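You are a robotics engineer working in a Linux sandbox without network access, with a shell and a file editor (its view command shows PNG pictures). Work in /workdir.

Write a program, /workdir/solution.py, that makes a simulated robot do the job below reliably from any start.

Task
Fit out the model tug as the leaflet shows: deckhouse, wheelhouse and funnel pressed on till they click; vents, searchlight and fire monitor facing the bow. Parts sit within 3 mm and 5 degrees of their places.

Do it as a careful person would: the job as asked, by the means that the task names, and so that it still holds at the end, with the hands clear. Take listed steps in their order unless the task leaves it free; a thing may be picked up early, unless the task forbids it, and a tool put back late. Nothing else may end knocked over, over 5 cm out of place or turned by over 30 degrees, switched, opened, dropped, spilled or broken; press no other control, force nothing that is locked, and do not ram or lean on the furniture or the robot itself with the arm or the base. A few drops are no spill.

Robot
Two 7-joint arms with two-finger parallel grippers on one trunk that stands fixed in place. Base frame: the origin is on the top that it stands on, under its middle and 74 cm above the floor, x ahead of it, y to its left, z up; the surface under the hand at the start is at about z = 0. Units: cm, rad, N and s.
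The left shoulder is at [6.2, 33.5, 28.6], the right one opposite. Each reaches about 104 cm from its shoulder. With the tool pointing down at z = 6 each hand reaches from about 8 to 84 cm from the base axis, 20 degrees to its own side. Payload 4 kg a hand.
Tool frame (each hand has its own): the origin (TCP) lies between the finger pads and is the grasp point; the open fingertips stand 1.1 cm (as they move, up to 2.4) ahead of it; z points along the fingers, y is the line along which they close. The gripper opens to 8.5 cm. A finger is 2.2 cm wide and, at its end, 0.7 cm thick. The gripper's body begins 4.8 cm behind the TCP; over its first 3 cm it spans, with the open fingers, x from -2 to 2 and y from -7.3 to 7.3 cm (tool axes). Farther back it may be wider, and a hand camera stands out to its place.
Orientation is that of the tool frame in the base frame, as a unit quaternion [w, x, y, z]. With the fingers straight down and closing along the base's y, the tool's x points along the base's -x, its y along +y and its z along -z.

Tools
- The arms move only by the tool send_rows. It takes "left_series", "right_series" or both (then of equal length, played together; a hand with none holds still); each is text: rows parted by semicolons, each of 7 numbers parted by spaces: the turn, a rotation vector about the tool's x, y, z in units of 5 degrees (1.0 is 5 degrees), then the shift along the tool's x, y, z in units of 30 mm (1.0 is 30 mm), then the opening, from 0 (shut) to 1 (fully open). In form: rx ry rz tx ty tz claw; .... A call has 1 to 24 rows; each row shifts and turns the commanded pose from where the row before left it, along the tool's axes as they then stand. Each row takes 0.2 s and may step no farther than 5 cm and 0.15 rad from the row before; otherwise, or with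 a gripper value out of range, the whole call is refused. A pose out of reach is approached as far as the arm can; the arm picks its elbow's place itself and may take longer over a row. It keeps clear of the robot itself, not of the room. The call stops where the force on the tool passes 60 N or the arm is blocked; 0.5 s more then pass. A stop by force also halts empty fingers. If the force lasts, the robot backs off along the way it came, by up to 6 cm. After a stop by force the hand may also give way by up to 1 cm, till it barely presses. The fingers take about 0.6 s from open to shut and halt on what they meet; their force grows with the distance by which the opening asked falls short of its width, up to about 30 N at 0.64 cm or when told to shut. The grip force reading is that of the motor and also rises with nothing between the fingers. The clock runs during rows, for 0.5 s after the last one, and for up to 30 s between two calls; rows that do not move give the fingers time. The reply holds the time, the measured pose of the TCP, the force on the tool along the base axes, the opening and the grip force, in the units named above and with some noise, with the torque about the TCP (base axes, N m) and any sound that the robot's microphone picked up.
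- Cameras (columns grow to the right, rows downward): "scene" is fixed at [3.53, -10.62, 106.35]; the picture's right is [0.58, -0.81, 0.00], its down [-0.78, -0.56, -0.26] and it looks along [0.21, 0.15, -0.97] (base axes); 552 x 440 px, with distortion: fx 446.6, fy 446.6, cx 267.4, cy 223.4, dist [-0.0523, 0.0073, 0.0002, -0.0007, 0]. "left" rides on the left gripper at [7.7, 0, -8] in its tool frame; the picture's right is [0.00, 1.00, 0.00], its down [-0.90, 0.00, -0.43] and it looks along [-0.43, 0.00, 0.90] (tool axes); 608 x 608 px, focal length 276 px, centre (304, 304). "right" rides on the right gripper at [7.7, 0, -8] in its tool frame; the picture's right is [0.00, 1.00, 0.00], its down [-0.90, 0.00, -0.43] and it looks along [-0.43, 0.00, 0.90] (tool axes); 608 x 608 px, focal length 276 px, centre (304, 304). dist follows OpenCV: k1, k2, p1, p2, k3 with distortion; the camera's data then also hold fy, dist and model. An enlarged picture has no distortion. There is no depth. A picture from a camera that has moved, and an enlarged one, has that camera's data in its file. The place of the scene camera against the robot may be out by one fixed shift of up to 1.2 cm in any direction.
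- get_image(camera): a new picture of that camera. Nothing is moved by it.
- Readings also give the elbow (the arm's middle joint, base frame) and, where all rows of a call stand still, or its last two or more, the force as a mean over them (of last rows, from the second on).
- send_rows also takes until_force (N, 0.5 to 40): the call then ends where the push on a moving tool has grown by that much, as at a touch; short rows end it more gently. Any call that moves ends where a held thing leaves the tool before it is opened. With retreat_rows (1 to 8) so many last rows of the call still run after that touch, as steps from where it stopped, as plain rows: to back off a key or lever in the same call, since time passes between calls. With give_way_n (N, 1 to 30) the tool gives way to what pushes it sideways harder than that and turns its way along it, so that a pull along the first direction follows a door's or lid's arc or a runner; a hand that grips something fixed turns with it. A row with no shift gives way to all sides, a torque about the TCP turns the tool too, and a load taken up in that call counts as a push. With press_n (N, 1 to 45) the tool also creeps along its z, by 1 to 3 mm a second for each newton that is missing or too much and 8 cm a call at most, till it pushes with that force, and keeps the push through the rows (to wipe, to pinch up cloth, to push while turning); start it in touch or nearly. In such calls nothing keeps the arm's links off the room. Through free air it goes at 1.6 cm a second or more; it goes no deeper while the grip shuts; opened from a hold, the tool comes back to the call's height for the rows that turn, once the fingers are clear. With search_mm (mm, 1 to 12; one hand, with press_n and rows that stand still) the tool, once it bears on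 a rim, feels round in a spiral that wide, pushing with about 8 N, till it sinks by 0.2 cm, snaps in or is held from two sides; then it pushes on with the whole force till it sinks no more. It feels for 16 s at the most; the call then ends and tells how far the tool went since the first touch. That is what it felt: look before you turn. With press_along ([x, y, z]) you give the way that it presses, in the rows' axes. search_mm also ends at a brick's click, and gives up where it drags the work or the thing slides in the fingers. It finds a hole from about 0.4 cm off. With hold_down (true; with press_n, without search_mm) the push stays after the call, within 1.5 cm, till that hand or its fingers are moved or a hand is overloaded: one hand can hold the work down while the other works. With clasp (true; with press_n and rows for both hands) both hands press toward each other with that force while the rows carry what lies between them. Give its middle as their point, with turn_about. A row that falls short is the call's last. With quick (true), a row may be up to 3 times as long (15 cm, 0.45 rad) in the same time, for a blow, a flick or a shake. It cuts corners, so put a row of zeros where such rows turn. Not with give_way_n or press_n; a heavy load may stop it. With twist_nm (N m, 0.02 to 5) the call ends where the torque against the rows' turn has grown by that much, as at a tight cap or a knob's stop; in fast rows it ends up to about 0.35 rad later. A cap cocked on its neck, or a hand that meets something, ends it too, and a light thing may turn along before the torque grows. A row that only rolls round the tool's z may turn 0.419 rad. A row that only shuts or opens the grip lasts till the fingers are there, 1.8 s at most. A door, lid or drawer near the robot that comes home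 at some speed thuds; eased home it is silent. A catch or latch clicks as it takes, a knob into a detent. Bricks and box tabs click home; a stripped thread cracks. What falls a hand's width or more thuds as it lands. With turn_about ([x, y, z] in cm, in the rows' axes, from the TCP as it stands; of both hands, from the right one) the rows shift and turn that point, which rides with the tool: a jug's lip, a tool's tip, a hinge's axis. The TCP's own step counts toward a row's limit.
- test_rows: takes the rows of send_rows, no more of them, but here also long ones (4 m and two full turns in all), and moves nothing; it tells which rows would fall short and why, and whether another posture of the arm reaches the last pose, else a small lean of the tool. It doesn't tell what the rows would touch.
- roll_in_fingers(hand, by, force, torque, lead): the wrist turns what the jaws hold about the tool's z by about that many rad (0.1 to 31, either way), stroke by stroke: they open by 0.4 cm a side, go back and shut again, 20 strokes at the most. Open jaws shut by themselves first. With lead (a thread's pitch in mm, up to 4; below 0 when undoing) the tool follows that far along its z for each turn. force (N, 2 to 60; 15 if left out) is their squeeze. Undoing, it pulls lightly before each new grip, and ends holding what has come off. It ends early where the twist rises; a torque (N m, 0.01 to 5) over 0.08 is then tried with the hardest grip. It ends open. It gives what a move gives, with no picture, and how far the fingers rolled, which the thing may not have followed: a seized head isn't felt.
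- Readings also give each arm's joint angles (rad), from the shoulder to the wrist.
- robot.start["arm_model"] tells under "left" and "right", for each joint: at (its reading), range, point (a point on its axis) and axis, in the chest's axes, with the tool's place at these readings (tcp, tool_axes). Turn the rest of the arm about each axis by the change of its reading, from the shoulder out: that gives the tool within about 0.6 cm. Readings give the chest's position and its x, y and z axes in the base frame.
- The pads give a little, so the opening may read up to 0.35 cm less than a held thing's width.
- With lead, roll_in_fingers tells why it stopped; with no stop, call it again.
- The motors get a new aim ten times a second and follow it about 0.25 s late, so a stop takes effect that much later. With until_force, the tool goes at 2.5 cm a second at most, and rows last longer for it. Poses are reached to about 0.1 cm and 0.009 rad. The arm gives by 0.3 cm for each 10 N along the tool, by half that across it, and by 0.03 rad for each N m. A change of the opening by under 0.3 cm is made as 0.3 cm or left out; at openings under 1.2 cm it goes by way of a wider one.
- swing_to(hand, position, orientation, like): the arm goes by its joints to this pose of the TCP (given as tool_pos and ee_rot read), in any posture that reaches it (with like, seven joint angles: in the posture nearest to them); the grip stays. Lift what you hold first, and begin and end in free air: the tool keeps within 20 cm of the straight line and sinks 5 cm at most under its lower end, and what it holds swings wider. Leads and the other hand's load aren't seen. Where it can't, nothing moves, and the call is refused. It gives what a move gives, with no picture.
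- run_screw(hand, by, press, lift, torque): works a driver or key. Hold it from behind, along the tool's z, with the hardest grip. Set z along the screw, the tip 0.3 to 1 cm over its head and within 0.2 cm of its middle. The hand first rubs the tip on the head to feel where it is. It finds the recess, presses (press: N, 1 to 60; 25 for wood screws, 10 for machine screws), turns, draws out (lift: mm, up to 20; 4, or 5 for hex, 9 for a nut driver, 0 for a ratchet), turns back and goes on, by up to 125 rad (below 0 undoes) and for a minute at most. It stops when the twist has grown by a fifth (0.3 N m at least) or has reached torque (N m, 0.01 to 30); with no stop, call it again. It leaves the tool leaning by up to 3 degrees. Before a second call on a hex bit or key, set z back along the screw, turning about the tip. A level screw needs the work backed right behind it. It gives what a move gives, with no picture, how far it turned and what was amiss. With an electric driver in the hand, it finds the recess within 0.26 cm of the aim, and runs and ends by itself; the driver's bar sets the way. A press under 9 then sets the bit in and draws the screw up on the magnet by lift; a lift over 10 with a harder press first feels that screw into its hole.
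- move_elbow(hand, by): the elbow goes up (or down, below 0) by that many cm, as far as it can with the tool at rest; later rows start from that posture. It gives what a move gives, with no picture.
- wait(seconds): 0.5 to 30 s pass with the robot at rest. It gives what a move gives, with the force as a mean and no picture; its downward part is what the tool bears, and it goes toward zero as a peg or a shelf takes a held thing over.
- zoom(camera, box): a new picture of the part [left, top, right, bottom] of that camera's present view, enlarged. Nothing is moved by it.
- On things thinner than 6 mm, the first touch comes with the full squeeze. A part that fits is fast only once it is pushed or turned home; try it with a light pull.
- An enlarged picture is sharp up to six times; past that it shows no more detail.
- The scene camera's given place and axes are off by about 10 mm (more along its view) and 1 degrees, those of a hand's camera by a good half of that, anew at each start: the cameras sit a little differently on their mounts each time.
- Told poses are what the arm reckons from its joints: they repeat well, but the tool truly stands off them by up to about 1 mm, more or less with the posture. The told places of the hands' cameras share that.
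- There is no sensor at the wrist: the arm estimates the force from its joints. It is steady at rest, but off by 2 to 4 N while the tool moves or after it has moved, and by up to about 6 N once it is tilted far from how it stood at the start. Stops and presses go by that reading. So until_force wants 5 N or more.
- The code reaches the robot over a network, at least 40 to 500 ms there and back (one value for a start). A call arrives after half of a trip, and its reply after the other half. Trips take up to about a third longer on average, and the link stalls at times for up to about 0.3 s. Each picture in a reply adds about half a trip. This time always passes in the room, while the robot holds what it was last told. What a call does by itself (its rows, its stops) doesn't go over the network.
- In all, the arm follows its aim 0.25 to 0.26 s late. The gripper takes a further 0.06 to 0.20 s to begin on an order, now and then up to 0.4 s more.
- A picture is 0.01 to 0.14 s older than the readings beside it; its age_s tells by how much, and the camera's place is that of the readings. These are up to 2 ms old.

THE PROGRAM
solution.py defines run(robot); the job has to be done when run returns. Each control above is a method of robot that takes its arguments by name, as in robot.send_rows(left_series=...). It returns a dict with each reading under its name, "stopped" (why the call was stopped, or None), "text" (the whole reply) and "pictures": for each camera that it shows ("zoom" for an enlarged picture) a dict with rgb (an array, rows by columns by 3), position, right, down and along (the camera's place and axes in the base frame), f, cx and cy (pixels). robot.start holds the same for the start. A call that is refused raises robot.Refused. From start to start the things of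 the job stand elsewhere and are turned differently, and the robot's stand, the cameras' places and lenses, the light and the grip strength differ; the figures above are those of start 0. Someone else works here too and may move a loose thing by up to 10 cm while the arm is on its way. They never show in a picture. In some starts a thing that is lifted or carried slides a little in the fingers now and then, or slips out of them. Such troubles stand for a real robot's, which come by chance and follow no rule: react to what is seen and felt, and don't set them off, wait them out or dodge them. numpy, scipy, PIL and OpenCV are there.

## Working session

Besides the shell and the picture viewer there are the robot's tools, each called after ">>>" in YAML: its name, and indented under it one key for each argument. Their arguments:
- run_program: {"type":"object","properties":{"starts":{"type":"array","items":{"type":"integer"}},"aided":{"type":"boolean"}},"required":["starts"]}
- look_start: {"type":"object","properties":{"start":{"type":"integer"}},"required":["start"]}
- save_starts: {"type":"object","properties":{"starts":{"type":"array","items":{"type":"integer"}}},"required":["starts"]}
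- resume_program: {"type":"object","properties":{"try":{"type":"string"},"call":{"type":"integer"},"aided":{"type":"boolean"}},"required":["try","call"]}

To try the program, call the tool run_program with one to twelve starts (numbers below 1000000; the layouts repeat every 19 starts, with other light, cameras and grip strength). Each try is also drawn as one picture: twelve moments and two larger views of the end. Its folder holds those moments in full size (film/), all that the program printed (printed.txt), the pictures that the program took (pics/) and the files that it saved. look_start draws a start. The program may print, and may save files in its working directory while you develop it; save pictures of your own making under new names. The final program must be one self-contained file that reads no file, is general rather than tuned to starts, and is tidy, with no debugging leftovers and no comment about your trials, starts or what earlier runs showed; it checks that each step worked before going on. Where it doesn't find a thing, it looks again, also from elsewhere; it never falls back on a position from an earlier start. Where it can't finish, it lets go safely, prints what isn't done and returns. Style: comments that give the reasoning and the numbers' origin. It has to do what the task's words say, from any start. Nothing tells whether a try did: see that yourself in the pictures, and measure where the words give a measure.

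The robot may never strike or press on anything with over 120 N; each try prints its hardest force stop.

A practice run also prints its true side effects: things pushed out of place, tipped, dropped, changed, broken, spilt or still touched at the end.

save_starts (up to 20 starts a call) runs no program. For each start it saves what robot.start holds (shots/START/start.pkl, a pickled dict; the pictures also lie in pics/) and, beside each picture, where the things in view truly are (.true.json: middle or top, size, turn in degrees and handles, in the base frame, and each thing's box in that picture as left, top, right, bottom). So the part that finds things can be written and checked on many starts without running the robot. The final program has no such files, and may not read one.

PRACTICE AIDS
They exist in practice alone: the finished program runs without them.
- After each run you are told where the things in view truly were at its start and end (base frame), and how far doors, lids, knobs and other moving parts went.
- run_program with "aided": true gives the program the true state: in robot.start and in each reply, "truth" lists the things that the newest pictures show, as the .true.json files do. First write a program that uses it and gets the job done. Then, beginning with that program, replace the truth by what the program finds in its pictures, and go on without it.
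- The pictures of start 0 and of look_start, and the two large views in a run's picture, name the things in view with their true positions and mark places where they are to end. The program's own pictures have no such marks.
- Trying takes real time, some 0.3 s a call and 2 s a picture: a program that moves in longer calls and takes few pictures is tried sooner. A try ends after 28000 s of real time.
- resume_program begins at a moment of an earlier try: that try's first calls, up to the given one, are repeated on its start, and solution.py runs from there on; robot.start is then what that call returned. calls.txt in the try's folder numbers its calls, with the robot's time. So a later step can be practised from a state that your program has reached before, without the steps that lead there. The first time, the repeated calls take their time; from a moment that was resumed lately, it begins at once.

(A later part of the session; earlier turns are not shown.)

```bash
cd /workdir/dev; cat src/55_kit.py src/60_plan.py
```

```text
# ---------------------------------------------------------------- what is where

# These come on board B, and are looked for on its side first.
ON_THE_RIGHT = ("windlass", "wheelhouse", "roof", "fire monitor", "searchlight", "mast")
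UPPER_DECK, TOP_DECK = DECK + 2.4, DECK + 5.8  # the tops of the deckhouse and of the roof


class Thing:
    """shape is what the cameras see of a thing, body what the fingers meet."""

    def __init__(self, name, shape, pose=None):
        self.name, self.shape, self.body, self.pose = name, shape, shape, pose

    @property
    def centre(self):
        return apply(self.pose, self.shape.centre)

    @property
    def top(self):
        return apply(self.pose, self.shape.corners)[:, 2].max()

    def surroundings(self, margin):
        """Points that enclose it, with a margin."""
        return (apply(self.pose, self.shape.corners)[:, None] + margin * directions(12)).reshape(-1, 3)


class Part(Thing):
    """A part of the kit.

    seat is its place in the hull's frame, and ways tells how many turns about the vertical look
    alike there. Each hold names the axis along which the fingers close, the height at which they
    pinch, how far their tips should reach past that, and a cost.
    """

    def __init__(self, name, solids, seat, ways, holds, clicks=False, rolls=False, body=None):
        super().__init__(name, Shape(solids))
        self.body = Shape(body) if body else self.shape
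        self.seats = [shift(seat) @ turn(Z * 2 * np.pi * way / ways) for way in range(ways)]
        self.holds, self.clicks, self.rolls = holds, clicks, rolls
        self.most_lean = (18 if clicks else 34) * DEG  # of the hand that fits it: a hard push is best made straight
        self.side = "right" if name in ON_THE_RIGHT else "left"
        self.aboard = None  # its pose in the hull's frame, once it is fitted
        self.lost_at = None  # where it was last, while its pose is not known
        self.bad_grips = []

    def lose(self, spot):
        self.lost_at, self.pose, self.aboard = spot, None, None


def kit():
    """The parts in the leaflet's order. The seats are those of the pegs that its arrows point at."""
    vent_holds = [(X, 2.4, 1.0, 0), (Y, 2.4, 1.0, 0.8)]
    around = [apply(turn(Z * step * np.pi / 6), X) for step in range(6)]
    return [Part("deckhouse", deckhouse(), (0.4, 0, DECK), 1, [(Y, 1.9, 1.1, 0)], clicks=True),
            Part("windlass", windlass(), (10.1, 0, DECK), 2, [(X, 0.7, 0.5, 0), (Y, 0.7, 0.5, 0.3)]),
            Part("winch", winch(), (-7.9, 0, DECK), 2, [(Y, 0.7, 0.5, 0), (X, 0.7, 0.5, 0.3)], body=winch_body()),
            Part("lifeboat", lifeboat(), (-11.3, 0, DECK), 2, [(X, 1.6, 0.7, 0), (Y, 1.6, 0.7, 4)]),
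            Part("flagstaff", flagstaff(), (-13.9, 0, DECK), 1, [(Y, 1.15, 0.7, 0)], rolls=True),
            Part("port vent", vent(), (-4.5, 1.4, UPPER_DECK), 1, vent_holds, rolls=True),
            Part("starboard vent", vent(), (-4.5, -1.4, UPPER_DECK), 1, vent_holds, rolls=True),
            Part("funnel", funnel(), (-1.6, 0, UPPER_DECK), 12, [(axis, 3.4, 1.4, 0) for axis in around], clicks=True, rolls=True),
            Part("wheelhouse", wheelhouse(), (4.3, 0, UPPER_DECK), 1, [(Y, 1.8, 1.1, 0), (X, 1.8, 0.8, 0.2)], clicks=True),
            Part("roof", roof(), (4.3, 0, UPPER_DECK + 2.4), 1, [(Y, 0.65, 0.45, 0), (X, 0.65, 0.45, 0.2)]),
            Part("fire monitor", monitor(), (4.6, 1.2, TOP_DECK), 1, [(Y, 0.75, 0.5, 0)], rolls=True),
            Part("searchlight", searchlight(), (4.6, -1.2, TOP_DECK), 1, [(X, 1.8, 0.8, 0), (Y, 1.8, 0.8, 0.8)], rolls=True),
            Part("mast", mast(), (1.3, 0, UPPER_DECK), 2, [(X, 5.9, 0.9, 0), (Y, 1.4, 0.7, 1)], rolls=True)]


def gap(shape, pose, things, limit=1.0):
    """How far, up to a limit, a shape stays from the table and from some things."""
    least = min(limit, apply(pose, shape.corners)[:, 2].min())
    for thing in things:
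        if least > 0 and norm(thing.centre - apply(pose, shape.centre)) < shape.radius + thing.shape.radius + limit:
            relative = inv(thing.pose) @ pose
            least = min(thing.body.distance(apply(relative, shape.cloud), least).min(),
                        shape.distance(apply(inv(relative), thing.body.cloud), least).min())
    return least


class Bench:
    """All that stands on the table, as far as it has been found."""
    CORNER, SIZE = np.array([-20, -80]), (110, 170)  # of the maps of the table, in cells of 1 cm

    def __init__(self):
        self.hull = Thing("hull", Shape(*hull(), spacing=0.15))
        self.boards = {"left": Thing("left board", Shape(board([(0, 0.2), (6.2, 0.2), (6.6, -6.3)]), spacing=0.25)),
                       "right": Thing("right board", Shape(board([(-6.2, 0), (0, 0), (6.2, 0)]), spacing=0.25))}
        self.label = Shape(label(), spacing=0.5)
        self.leaflet = Thing("leaflet", Shape(*leaflet(), spacing=0.5))
        self.basket = Thing("basket", Shape(*basket(), spacing=0.5))
        self.post, self.feet = Thing("post", post(), np.eye(4)), Thing("feet", feet(), np.eye(4))
        self.parts = kit()

    def things(self, *apart_from):
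        everything = [*self.boards.values(), *self.parts, self.hull, self.leaflet, self.basket, self.post, self.feet]
        return [thing for thing in everything if thing.pose is not None and thing not in apart_from]

    def fitted(self):
        return [part for part in self.parts if part.aboard is not None]

    def loose(self):
        return [part for part in self.parts if part.aboard is None and part.pose is not None]

    def ship_top(self):
        return max(thing.top for thing in [self.hull] + self.fitted())

    def beneath(self, spot):
        """What a part at about this height may lie on besides the table, each with the level of its top."""
        if spot[2] < DECK:
            return [(board, BOARD) for board in self.boards.values() if board.pose is not None]
        tops = {"hull": DECK, "deckhouse": UPPER_DECK, "wheelhouse": UPPER_DECK + 2.4, "roof": TOP_DECK}
        return [(thing, tops[thing.name]) for thing in [self.hull] + self.fitted() if thing.name in tops]

    def move_ship(self, pose):
        self.hull.pose = pose
        for part in self.fitted():
            part.pose = pose @ part.aboard

    def stage(self, views, *apart_from):
        """Tell views what is known to stand in them. Of the boards, only the labels can be taken for a part."""
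        boards = self.boards.values()
        for view in views:
            view.stage([(self.label if thing in boards else thing.shape, thing.pose) for thing in self.things(*apart_from)])

    @classmethod
    def cells(cls, points):
        return tuple(np.clip(np.round(points[:, :2] - cls.CORNER).astype(int), 0, np.array(cls.SIZE) - 1).T)

    def heights(self, *apart_from):
        heights = np.zeros(self.SIZE, np.float32)
        for thing in self.things(*apart_from):
            points = apply(thing.pose, thing.shape.cloud)
            np.maximum.at(heights, self.cells(points), points[:, 2])
        return heights

    def skyline(self, floor, *apart_from):
        """The heights that a travelling hand stays above: a floor, 2 cm from everything, and the walls.

        The arms' feet cannot be climbed over; the robot itself keeps clear of those.
        """
        heights = np.maximum(cv2.dilate(self.heights(self.feet, *apart_from), np.ones((5, 5), np.uint8)) + 2, floor)
        heights[BACK_WALL - self.CORNER[0]:] = heights[:, :RIGHT_WALL - self.CORNER[1]] = 99
        return heights

    def free_spots(self, arm, part):
        """A few level places within easy reach, as far from other things as may be."""
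        heights = self.heights(part)
        room = cv2.distanceTransform((heights < BOARD + 0.8).astype(np.uint8), cv2.DIST_L2, 5).ravel()
        footprint = np.ones((2 * int(min(part.shape.radius, 3) + 1) + 1,) * 2, np.uint8)
        level = (cv2.dilate(heights, footprint) - cv2.erode(heights, footprint) < 0.15).ravel()
        places = np.column_stack([grid(*map(range, self.SIZE)) + self.CORNER, heights.ravel()])
        merit = np.minimum(room, 9) - 0.25 * norm(places - (34, 24 * arm.sign, 0), axis=1)
        merit[~level | (room < part.shape.radius + 1) | (norm((places - arm.shoulder)[:, :2], axis=1) < 25)] = -99
        spots = []
        while len(spots) < 5 and merit.max() > -3:
            spots.append(places[merit.argmax()])
            merit[norm(places - spots[-1], axis=1) < 6] = -99
        return spots
# ---------------------------------------------------------------- choosing a grip and a way

Grip = namedtuple("Grip", "cost tool width")  # tool: the tool's pose in the part's frame
Move = namedtuple("Move", "arm part grip spare target final")  # spare: how much wider than the part the fingers come
LET_GO, SET_FREE = 0.6, 1.6  # how much wider than a part the fingers open to leave it, aboard and on the table
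LIFT = 3.5  # straight up, off any peg or edge, before a part is carried away
EMPTY_FLOOR = 13  # an empty hand travels above the tallest part, wherever that may stand
MOST_LEAN = 58 * DEG
FLIPS = (np.eye(4), turn(Z * np.pi))  # a grip is the same with the hand turned round


def lean(tool):
    return float(np.arccos(np.clip(-tool[2, 2], -1, 1)))


def heading(tool):
    """Where the camera's side of the hand points, once the hand is set upright."""
    x = (tip_onto(tool[:3, 2], -Z) @ tool)[:3, 0]
    return np.arctan2(x[1], x[0])


def upright_tool(position, way):
    return shift(position) @ turn(Z * (way + np.pi)) @ DOWN


def backed(tool, distance):
    return tool @ shift(-distance * Z)


def standoff(part, grip):
    """How far the tool has to back off until its fingertips are clear of the part."""
    return fingertip(grip.width) - apply(inv(grip.tool), part.shape.corners)[:, 2].min() + 1.0


def routes(arm, start, end, skyline, points):
    """Ways from pose to pose that keep some points of the tool frame above the skyline.

    They go round the arm's foot. The first turns the hand the way that its last joint allows, the second the other way.
    """
    (r0, a0), (r1, a1) = ((np.hypot(x, y), np.arctan2(y, x)) for x, y, _ in (pose[:3, 3] - arm.shoulder for pose in (start, end)))
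    first = heading(start)
    spin = wrapped(heading(end) - a1) - wrapped(first - a0) + a1 - a0
    # Where the way bulges out under the shelf, it keeps the wrist below that.
    ceiling = 26 if max(r0, r1) * np.cos(np.clip(0, *sorted((a0, a1)))) > 29 else 99
    for spin in (spin, spin - np.copysign(2 * np.pi, spin)):
        count = int(max(norm(end[:3, 3] - start[:3, 3]) / 3, abs(spin) / 0.25, angle(start[:3, 2], end[:3, 2]) / 0.1)) + 2
        poses = []
        for share in np.linspace(0, 1, count):
            radius, around = r0 + share * (r1 - r0), a0 + share * (a1 - a0)
            blend = start + share * (end - start)
            position = (*(arm.shoulder[:2] + radius * np.array([np.cos(around), np.sin(around)])), min(blend[2, 3], ceiling))
            poses.append(shift(position) @ tip_onto(-Z, unit(blend[:3, 2])) @ upright_tool(0, first + share * spin))
        clouds = [apply(pose, points) for pose in poses]
        lifts = np.array([max((skyline[Bench.cells(cloud)] - cloud[:, 2]).max(), 0) for cloud in clouds])
        # It is up one step early, and climbs by no more than 3 cm a step.
        apart = np.abs(np.subtract.outer(np.arange(count), np.arange(count)))
        lifts = (lifts - 3 * np.maximum(apart - 1, 0)).max(1)
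        poses = [shift(lift * Z) @ pose for lift, pose in zip(lifts, poses)]
        if lifts.max() < 30 and all(arm.has_room(pose) for pose in poses[1:]):
            yield poses + [end]


def clearance(grip, up, floor):
    """How far the hand stays over a floor. Both the way up and the floor's level are in the part's frame."""
    return (apply(grip.tool, gripper(round(grip.width, 1)).corners) @ up).min() - floor


def fitting_grips(part):
    """The grips by which a part can be put on its seat."""
    for axis, height, reach, cost in part.holds:
        for pitch in DEG * np.arange(-32, 33, 8):
            pinch = frame(np.cross(axis, -Z), axis, -Z, height * Z) @ turn(Y * pitch)
            x, y, z = apply(inv(pinch), part.body.cloud).T
            for depth, aside in grid(np.linspace(reach, 0.3, 2 + int(reach / 0.6)), (0, -0.4, 0.4, -0.8, 0.8)):
                held = y[(abs(x - aside) < PAD_HALF_WIDTH) & (z < depth) & (z > depth - PAD_LENGTH)]
                width = np.ptp(held)
                tool = pinch @ shift((aside, held.min() + width / 2, depth - fingertip(width)))
                for flip in FLIPS:
                    yield Grip(cost + 0.5 * abs(pitch) + 1 - depth / reach + abs(aside), tool @ flip, width)


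def any_grips(part, closings):
    """The grips, closing along one of some directions, at which the pads meet a part squarely at opposite places."""
    every = len(part.body.skin) // 3000 + 1
    skin, normals, up = part.body.skin[::every], part.body.skin_normals[::every], part.pose[2, :3]
    for closing in (closing for closing in closings if abs(closing @ up) < 0.75):
        level, facing = unit(np.cross(up, closing)), normals @ closing
        for pitch in DEG * np.arange(-56, 57, 8):
            pinch = frame(level, closing, np.cross(level, closing), skin.mean(0)) @ turn(Y * pitch)
            x, y, z = (points := apply(inv(pinch), skin)).T
            asides = np.linspace(x.min() - 0.6, x.max() + 0.6, 13)
            for aside, depth in grid(asides, np.linspace(z.min() + 0.4, z.max() + 0.3, 6 + int(np.ptp(z)))):
                inset = np.minimum(PAD_HALF_WIDTH - abs(x - aside), depth - z)
                between_pads = (inset > -0.08) & (z > depth - PAD_LENGTH)
                if not between_pads.any():
                    continue
                low, high = y[between_pads].min(), y[between_pads].max()
                sides = [between_pads & (inset > 0.15) & side
                         for side in ((y < low + 0.08) & (facing < -0.85), (y > high - 0.08) & (facing > 0.85))]
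                if not (sides[0].any() and sides[1].any() and 0.2 < high - low < 7):
                    continue
                tool = pinch @ shift((aside, (low + high) / 2, depth - fingertip(high - low)))
                first, second = (points[side][::side.sum() // 40 + 1, ::2] for side in sides)
                skew = cdist(first, second).min() / (high - low)
                if skew < 0.3:
                    # Best are deep grips on faces that lie flat against the pads, near the part's middle.
                    cost = sum(5 * (1 - abs(facing[side]).max()) + max(0.7 - inset[side].max(), 0) for side in sides)
                    cost += 3 * skew + 0.2 * norm(first.mean(0)) + 0.3 / (high - low)
                    for flip in FLIPS:
                        yield Grip(cost, tool @ flip, high - low)


def square_closings(part):
    """The part's own axes; and, since a round one may lie on any side, the level direction across it."""
    up = part.pose[2, :3]
    return [X, Y, Z] + ([unit(np.cross(Z, up))] if part.rolls and abs(up[2]) < 0.9 else [])


def oblique_closings(part):
    return [apply(turn(Z * way) @ turn(Y * slope), X) @ part.pose[:3, :3]
            for way, slope in DEG * grid(range(0, 180, 15), (0, -18, 18))]


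def tightness(part, grip, pose, spare, others):
    """A cost for how near the hand comes to other things as it takes or leaves a part there; None if too near."""
    tool, shut, opened = pose @ grip.tool, gripper(round(grip.width, 1)), gripper(round(grip.width + spare, 1))
    itself = [Thing(part.name, part.body, pose)]
    retreat = [(opened, backed(tool, back)) for back in (0, 1, 2.2, standoff(part, grip))]
    least = 0.6
    for hand, where in retreat + [(shut, shift(lift * Z) @ tool) for lift in (0, 1.5, 3.5)]:
        least = gap(hand, where, others, least)
        if least < 0.06:
            return None
    # Behind the fingers the hand's shape is known less well.
    if gap(hand_body(), tool, others + itself) < 0.7 or any(gap(hand, where, itself, 0.1) < 0.04 for hand, where in retreat):
        return None
    return 0.12 / least - 0.2


def pickup(bench, arm, part, grip):
    """A cost for taking a part by a grip, and the spare opening that there is room for; None if it cannot be done."""
    tool = part.pose @ grip.tool
    if all(map(arm.has_room, (tool, backed(tool, standoff(part, grip)), shift(LIFT * Z) @ tool))):
        for spare, extra in ((1.5, 0), (0.9, 0.4), (0.5, 1.2)):
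            cost = tightness(part, grip, part.pose, spare, bench.things(part))
            if cost is not None:
                return cost + extra, spare
    return None


def release(move, others):
    """A cost for leaving a part at its target; None if it cannot be done. On a seat, a slight opening has to do if need be."""
    for spare, extra in ((LET_GO, 0), (0.2, 1)) if move.final else ((SET_FREE, 0),):
        cost = tightness(move.part, move.grip, move.target, spare, others)
        if cost is not None:
            return (cost + extra) * move.final
    return None


def load_points(part, grip):
    return np.vstack([gripper(round(grip.width, 1)).cloud, apply(inv(grip.tool), part.shape.cloud[::5])])


def can_do(bench, move):
    """Whether the arm gets to the part and from there to the target, by the robot's own judgement."""
    arm, part, grip = move.arm, move.part, move.grip
    take, leave = part.pose @ grip.tool, move.target @ grip.tool
    back = standoff(part, grip)
    for there in routes(arm, arm.pose, backed(take, back), bench.skyline(EMPTY_FLOOR), gripper(FULLY_OPEN).cloud):
        if arm.reaches(thinned(there) + [take]):
            skyline = bench.skyline(bench.ship_top() + 1 if move.final else LIFT, part)
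            return any(arm.reaches(thinned(there) + [take] + thinned(onward) + [backed(leave, back)])
                       for onward in routes(arm, take, leave, skyline, load_points(part, grip)))
    return False


def usable(part, grips, stances, most_lean, most_drop):
    """Pair grips with stances, each a cost and the part's direction that is to point up.

    Gives, cheapest first, rows of cost, grip, that direction, and the height from which the part
    has to drop because a fingertip would meet the floor before it does.
    """
    rows = []
    stances = [(cost, up, (part.shape.corners @ up).min()) for cost, up in stances]
    for grip in grips:
        taking = lean(part.pose @ grip.tool)
        if taking < MOST_LEAN and clearance(grip, part.pose[2, :3], -part.pose[2, 3]) > 0.08:
            failures = sum(norm(grip.tool - bad.tool) < 1 for bad in part.bad_grips)
            for cost, up, floor in stances:
                leaving, drop = angle(-grip.tool[:3, 2], up), max(0.12 - clearance(grip, up, floor), 0)
                if leaving < most_lean and drop <= most_drop:
                    rows.append((grip.cost + cost + failures + taking ** 2 + 2 * leaving ** 2 + 4 * drop, grip, up, drop))
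    return sorted(rows, key=lambda row: row[0])


def best_move(bench, arm, part, rows, targets, final=False, wanted=lambda target: True):
    """The cheapest move by one of the usable rows to one of the targets(up, drop), each a cost and a pose.

    The tests take time, so each is made only when a move has come to be the cheapest without it.
    """
    others, tried, number, asked = bench.things(part), Counter(), itertools.count(), 0
    queue = [(cost + arm.strain(part.pose @ grip.tool), next(number), "take", (grip, up, drop))
             for cost, grip, up, drop in rows if arm.has_room(part.pose @ grip.tool)]
    heapq.heapify(queue)
    while queue and asked < 30:
        cost, _, test, item = heapq.heappop(queue)
        if test == "take":
            grip, up, drop = item
            kind = grip.tool[:3, :3].tobytes() + up.tobytes()
            if (final or tried[kind] < 1 and len(tried) < 12) and (taken := pickup(bench, arm, part, grip)):
                tried[kind] += 1
                for extra, target in targets(up, drop):
                    if arm.has_room(target @ grip.tool):
                        heapq.heappush(queue, (cost + taken[0] + extra + arm.strain(target @ grip.tool), next(number), "leave",
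                                               Move(arm, part, grip, taken[1], target, final)))
        elif test == "leave":
            if (extra := release(item, others)) is not None:
                heapq.heappush(queue, (cost + extra, next(number), "reach", item))
        elif wanted(item.target):
            if can_do(bench, item):
                return item
            asked += 1
    return None


def set_downs(part, spots):
    """Targets for best_move: the part at each of some spots, turned every way."""
    def targets(up, drop):
        turns = headings(12) @ tip_onto(up, Z)[:3, :3]
        return [(0.15 * rank, pose) for rank, spot in enumerate(spots) for pose in resting(part.shape, turns, spot, [spot[2] + drop])]
    return targets


def stances(part):
    """The ways to set a part down that bring it nearer to standing."""
    up = part.pose[2, :3]
    found = [(0, Z)]
    if angle(up, Z) > 125 * DEG:  # too far for one move: onto a side first
        found += [(5, side) for side in (X, Y, -X, -Y)]
    elif angle(up, Z) > 60 * DEG and not part.rolls:  # a squat part drops onto its foot by itself
        found += [(8 * short, apply(turn(short * unit(np.cross(Z, up))), Z)) for short in DEG * np.array([10, 20, 28])]
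    return found


def plan(bench, arm, part):
    """The next move for a part: to its seat; else to stand it up; else to where it can be stood up."""
    seats = [(0, bench.hull.pose @ seat) for seat in part.seats]
    rows = usable(part, fitting_grips(part), [(0, Z)], part.most_lean, 0)
    move = best_move(bench, arm, part, rows, lambda up, drop: seats, final=True)
    if move:
        return move
    rightings = usable(part, any_grips(part, square_closings(part)), stances(part), MOST_LEAN, 0.9)
    move = best_move(bench, arm, part, rightings, set_downs(part, bench.free_spots(arm, part)))
    kinds = list({grip.tool[:3, :3].tobytes(): grip for _, grip, _, _ in rightings[:200][::-1]}.values())

    def can_be_righted(pose):
        return not kinds or any(arm.has_room(backed(pose @ grip.tool, 6)) and arm.strain(pose @ grip.tool) < 0.8
                                and tightness(part, grip, pose, 1.5, bench.things(part)) is not None for grip in kinds)

    return move or plan_aside(bench, arm, part, can_be_righted)


def plan_aside(bench, arm, part, wanted=lambda target: True):
    """A move that takes a part, just as it lies, to where there is room."""
    for closings in (square_closings(part), oblique_closings(part)):
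        rows = usable(part, any_grips(part, closings), [(0, Z), (1, part.pose[2, :3])], MOST_LEAN, 0.5)
        move = best_move(bench, arm, part, rows, set_downs(part, bench.free_spots(arm, part)),
                         wanted=lambda target: target[2, 2] > 0.85 or wanted(target))
        if move:
            return move
    return None
```

```bash
cd /workdir/dev; cat src/70_scout.py
```

```text
# ---------------------------------------------------------------- getting about and looking

# Where the camera stands (x, y for the left hand) and which way it lies from the fingers while
# it surveys its half of the table. Four headings let the camera's own errors be told apart.
STATIONS = [(32, 37, 90), (40, 22, 0), (32, 14, -90), (22, 22, -170)]
PARK = (31, 47, 90)
LOOSE = [0.25] * 3 + [6 * DEG] * 3  # the spread of a loose part's pose after the search
WAIST = 1.8  # about the height of a loose part's middle
FROM_AFAR = 0.27  # the share of its outline that makes a part worth a closer look


class Scout:
    """Moves the hands over the bench, and keeps what is known of it up to date."""

    def __init__(self, robot):
        self.bench = Bench()
        self.arms = [Arm(robot, "right"), Arm(robot, "left")]
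        self.active = None  # the arm that is not parked
        self.calibrated = []  # the arms whose cameras are known

    @staticmethod
    def station(arm, x, y, way, height):
        return upright_tool((x, y * arm.sign, height), way * DEG * arm.sign) @ shift(-MOUNT[0, 3] * X)

    def unfold(self):
        """A shelf hangs over the far side of the table: both wrists come out from under it before they rise."""
        for arm in self.arms:
            arm.go([shift((31 - arm.pose[0, 3], 26 * arm.sign - arm.pose[1, 3], 0)) @ arm.pose])
        for arm in self.arms:
            arm.swing(self.station(arm, *PARK, 32))

    def travel(self, arm, end):
        """Take an empty hand over everything to a pose."""
        ways = list(routes(arm, arm.pose, end, self.bench.skyline(EMPTY_FLOOR), gripper(FULLY_OPEN).cloud))
        if not ways:
            raise Setback(f"the {arm.side} arm finds no way")
        if not arm.follow(ways, 22):
            # The wrist has wound itself up. A swing may sink by 5 cm, so it is made high up.
            arm.go([shift(max(27 - arm.pose[2, 3], 0) * Z) @ arm.pose])
            arm.swing(shift(max(27 - end[2, 3], 0) * Z) @ end)
            if not arm.follow([[arm.pose, end]], 22):
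                raise Setback(f"the {arm.side} arm falls short")

    def use(self, arm):
        """Only one arm is over the table's middle at a time."""
        if self.active not in (arm, None):
            self.travel(self.active, self.station(self.active, *PARK, 32))
        self.active = arm
        return arm

    def arms_for(self, spot):
        """The arms, the nearer one first."""
        return sorted(self.arms, key=lambda arm: norm(arm.shoulder - spot) - 12 * (arm is self.active))

    def survey(self, arm):
        arm.opening, views = FULLY_OPEN, []
        for station in STATIONS:
            self.travel(self.use(arm), self.station(arm, *station, 36))
            views.append(arm.look(box((8, 55), sorted((-16 * arm.sign, 55 * arm.sign)), 0), 16))
        return views

    def overlook(self, spot, *regions):
        """Two views of each region (points and the detail wanted), from above a spot to its left and right."""
        arm = self.use(self.arms_for(spot)[0])
        outward = (spot - arm.shoulder)[:2]
        over = np.clip(arm.shoulder[:2] + unit(outward) * max(norm(outward), 22), (20, RIGHT_WALL + 18), (44, 55))
        poses = [upright_tool((*over, 22), np.arctan2(outward[1], outward[0])) @ shift(aside * Y) for aside in (-8, 8)]
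        arm.opening, skyline, views = FULLY_OPEN, self.bench.skyline(EMPTY_FLOOR), []
        for pose in sorted(poses, key=arm.distance):
            cloud = apply(pose, gripper(FULLY_OPEN).cloud)
            self.travel(arm, shift(np.clip((skyline[Bench.cells(cloud)] - cloud[:, 2]).max(), 0, 4.5) * Z) @ pose)
            views.append([arm.look(*region) for region in regions])
        return list(zip(*views))

    # ------------------------------------------------------------ the big things

    def find_upright(self, thing, views, spot):
        self.bench.stage(views, thing, *self.bench.parts)
        poses = [settle_level(thing.shape, views, pose, 0.5, 2 * DEG, [0.8, 0.5, 0.3])
                 for pose in search_upright(thing.shape, views, np.array(spot))]
        thing.pose = max(poses, key=lambda pose: sum(support(thing.shape, views, pose)[1:3]))

    def get_bearings(self, arm):
        """Find how this hand's camera sits, the big things, and the parts on its side."""
        bench, views = self.bench, self.survey(arm)
        board, middle = bench.boards[arm.side], np.array([32, 28 * arm.sign, WAIST])

        # The board's plain outline is caught from afar, though the views disagree by up to 3 cm at first.
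        def trial(pose):
            error, (pose,) = calibrate(views, [(board.shape, pose)], np.eye(4), [2.5, 2, 1.5, 1, 0.6, 0.3])
            return support(board.shape, views, pose).outline, error

        guesses = [search_upright(board.shape, [view], middle)[0] for view in views]
        arm.mount_error = trial(max(guesses, key=lambda pose: trial(pose)[0]))[1]
        for thing, spot in ((bench.hull, (28, 0, 0)), (board, middle), (bench.leaflet, (58, 0, 0)), (bench.basket, (42, 58, 0))):
            if (thing.pose is None or thing is bench.hull) and spot[1] * arm.sign >= 0:
                self.find_upright(thing, views, spot)
        near = []
        for way in (-140, -20, 100):
            self.travel(arm, upright_tool(bench.hull.pose[:3, 3] + 20 * Z, way * DEG * arm.sign) @ shift(-2.5 * X))
            near.append(arm.look(apply(bench.hull.pose, bench.hull.shape.corners)))
        bench.stage(views, *bench.things())
        arm.mount_error, (bench.hull.pose, board.pose) = calibrate(
            views + near, [(bench.hull.shape, bench.hull.pose), (board.shape, board.pose)], arm.mount_error,
            [0.8, 0.5, 0.3, 0.2, 0.15])
        if not all(convincing(support(bench.hull.shape, some, bench.hull.pose), 0.4) for some in (views, near[-1:])):
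            raise Setback("the hull is not made out")
        self.calibrated.append(arm)
        self.find_parts(views, middle, 26, [part for part in bench.parts if part.pose is None and part.side == arm.side])

    def see_ship(self, views, spot):
        """Make the ship's pose exact near a spot. Tells whether the views show it about where it was."""
        bench = self.bench
        members = [(bench.hull.shape, np.eye(4))] + [(part.shape, part.aboard) for part in bench.fitted()]
        before, pivot = bench.hull.pose, apply(inv(bench.hull.pose), spot)

        def place(x):
            return [inv(view.camera) @ nudged(before, x, pivot) @ aboard for view in views for _, aboard in members]

        def attempt(swing):
            pose = nudged(before, fit([(shape, view) for view in views for shape, _ in members], place,
                                      [0.2, 0.2, 1e-3, 1e-4, 1e-4, swing], [0.4, 0.25, 0.12, 0.07], 900), pivot)
            evidence = [support(shape, views, pose @ aboard) for shape, aboard in members]
            weights = [each.shown * shape.radius + 1e-6 for each, (shape, _) in zip(evidence, members)]
            return np.average([each.outline for each in evidence], weights=weights), pose

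        # A close view tells the heading less well than the survey did, so that is kept unless the view is against it.
        bench.stage(views)
        kept, swung = attempt(1e-5), attempt(DEG)
        outline, pose = swung if swung[0] > kept[0] + 0.08 else kept
        if outline > 0.4:
            bench.move_ship(pose)
        return outline > 0.4

    def find_ship(self, views):
        """Look for the ship round about where it was."""
        print("The ship has been moved.")
        bench, before = self.bench, self.bench.hull.pose
        self.find_upright(bench.hull, views, bench.hull.centre)
        bench.move_ship(bench.hull.pose)
        if not self.see_ship(views, bench.hull.centre):
            bench.move_ship(before)
            raise Setback("the ship is not made out")

    def visit_ship(self, part):
        """Two views of a part on the ship, with the ship's pose made sure."""
        (views,) = self.overlook(part.centre, (part.surroundings(2.5), 0))
        if not self.see_ship(views, part.centre):
            aboard = inv(self.bench.hull.pose) @ part.pose
            self.find_ship(*self.overlook(self.bench.hull.centre, (self.bench.hull.surroundings(10), 16)))
            part.pose = self.bench.hull.pose @ aboard
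            (views,) = self.overlook(part.centre, (part.surroundings(2.5), 0))
            self.see_ship(views, part.centre)
        return views

    # ------------------------------------------------------------ the parts

    def find_part(self, part, views, spots, outline, masked=False):
        """Look for a part near some spots, with or without what lies beneath masked out."""
        ground = self.bench.beneath(spots[0])
        self.bench.stage(views, part, *(thing for thing, _ in ground if not masked))
        poses = [*search(part.shape, views, spots, ground, 6), *([] if part.pose is None else [part.pose])]
        self.bench.stage(views, part)
        poses = np.array([settle(part.shape, views, pose, LOOSE, [0.3, 0.2, 0.12]) for pose in poses])
        pose, evidence = likeliest(part.shape, views, poses[over_ground(part.shape, poses, ground) > -0.25])
        part.pose = self.at_rest(part, views, pose) if convincing(evidence, outline) else None

    def at_rest(self, part, views, pose):
        """The pose made more exact by knowing that the part lies on something level."""
        centre = apply(pose, part.shape.centre)
        if angle(pose[:3, 2], Z) < (6 if part.rolls else 2.5) * DEG:
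            pose = about(centre, tip_onto(pose[:3, 2], Z)) @ pose
        lowest = apply(pose, part.shape.corners)[:, 2].min()
        level = min([0, *(level for _, level in self.bench.beneath(centre))], key=lambda level: abs(level - lowest))
        if abs(level - lowest) < 0.35:
            pose = shift((level - lowest) * Z) @ pose
        return settle_level(part.shape, views, pose, 0.2, 3 * DEG, [0.2, 0.1])

    def find_parts(self, views, middle, reach, parts):
        """Look for parts all over a region: the conspicuous ones first, so that they mislead no other search."""
        for count, outline, masked in ((7, 0.38, True), (14, FROM_AFAR, False)):
            for part in sorted(parts, key=lambda part: -len(part.shape.skin)):
                if part.pose is None:
                    self.bench.stage(views, *(thing for thing, _ in self.bench.beneath(middle) if not masked))
                    self.find_part(part, views, likely_spots(part.shape, views, middle, reach, count), outline, masked)

    def check_neighbours(self, part, views):
        """Make sure that the things round a part are still in their places."""
        bench = self.bench
        for thing in [bench.hull, *bench.boards.values(), *(other for other in bench.loose() if other is not part)]:
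            bench.stage(views)
            evidence = support(thing.shape, views, settle_level(thing.shape, views, thing.pose, 0.1, DEG, [0.3, 0.2]))
            if evidence.shown < 0.5 or convincing(evidence, FROM_AFAR):
                continue
            if thing is bench.hull:
                self.find_ship(views)
            elif thing in bench.parts:
                thing.lose(thing.centre)
            else:
                self.find_upright(thing, views, thing.centre)

    def confirm(self, part):
        """Look closely at where a part is thought to be. Tells whether it is there."""
        spot = part.centre
        close, wide = self.overlook(spot, (part.surroundings(3), 0), (spot + box(15, 15, 0), 18))
        self.check_neighbours(part, wide)
        self.find_part(part, close, [spot], 0.45)
        if part.pose is None:
            part.lose(spot if part.lost_at is None else part.lost_at)
            self.find_parts(wide, np.append(spot[:2], WAIST), 13, [part])
            return False
        part.lost_at = None
        return True

    def hiding_places(self, part):
        """The middles of the regions to search for a part, nearest first to where it was lost or should have been."""
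        spot = self.bench.boards[part.side].centre if part.lost_at is None else part.lost_at
        on_deck = apply(self.bench.hull.pose, np.array([(-8, 0, DECK + 1), (8, 0, DECK + 1), (0, 0, UPPER_DECK + 1)]))
        middles = [np.append(spot[:2], WAIST), *on_deck, *grid((20, 42), range(-44, 45, 22), [WAIST])]
        return sorted(middles, key=lambda middle: norm((middle - spot)[:2]))

    def locate(self, part):
        """Make sure of a loose part's pose, and search for it if it is not where it was."""
        def confirmed():  # a look that fails may turn the part up near by, which takes a second one
            return any(part.pose is not None and self.confirm(part) for _ in range(2))

        if confirmed():
            return
        for middle in self.hiding_places(part):
            part.pose = None
            self.find_parts(*self.overlook(middle, (middle + box(17, 17, 0), 25)), middle, 15, [part])
            if confirmed():
                return
        part.pose = None
        raise Setback(f"the {part.name} is nowhere to be seen")
```

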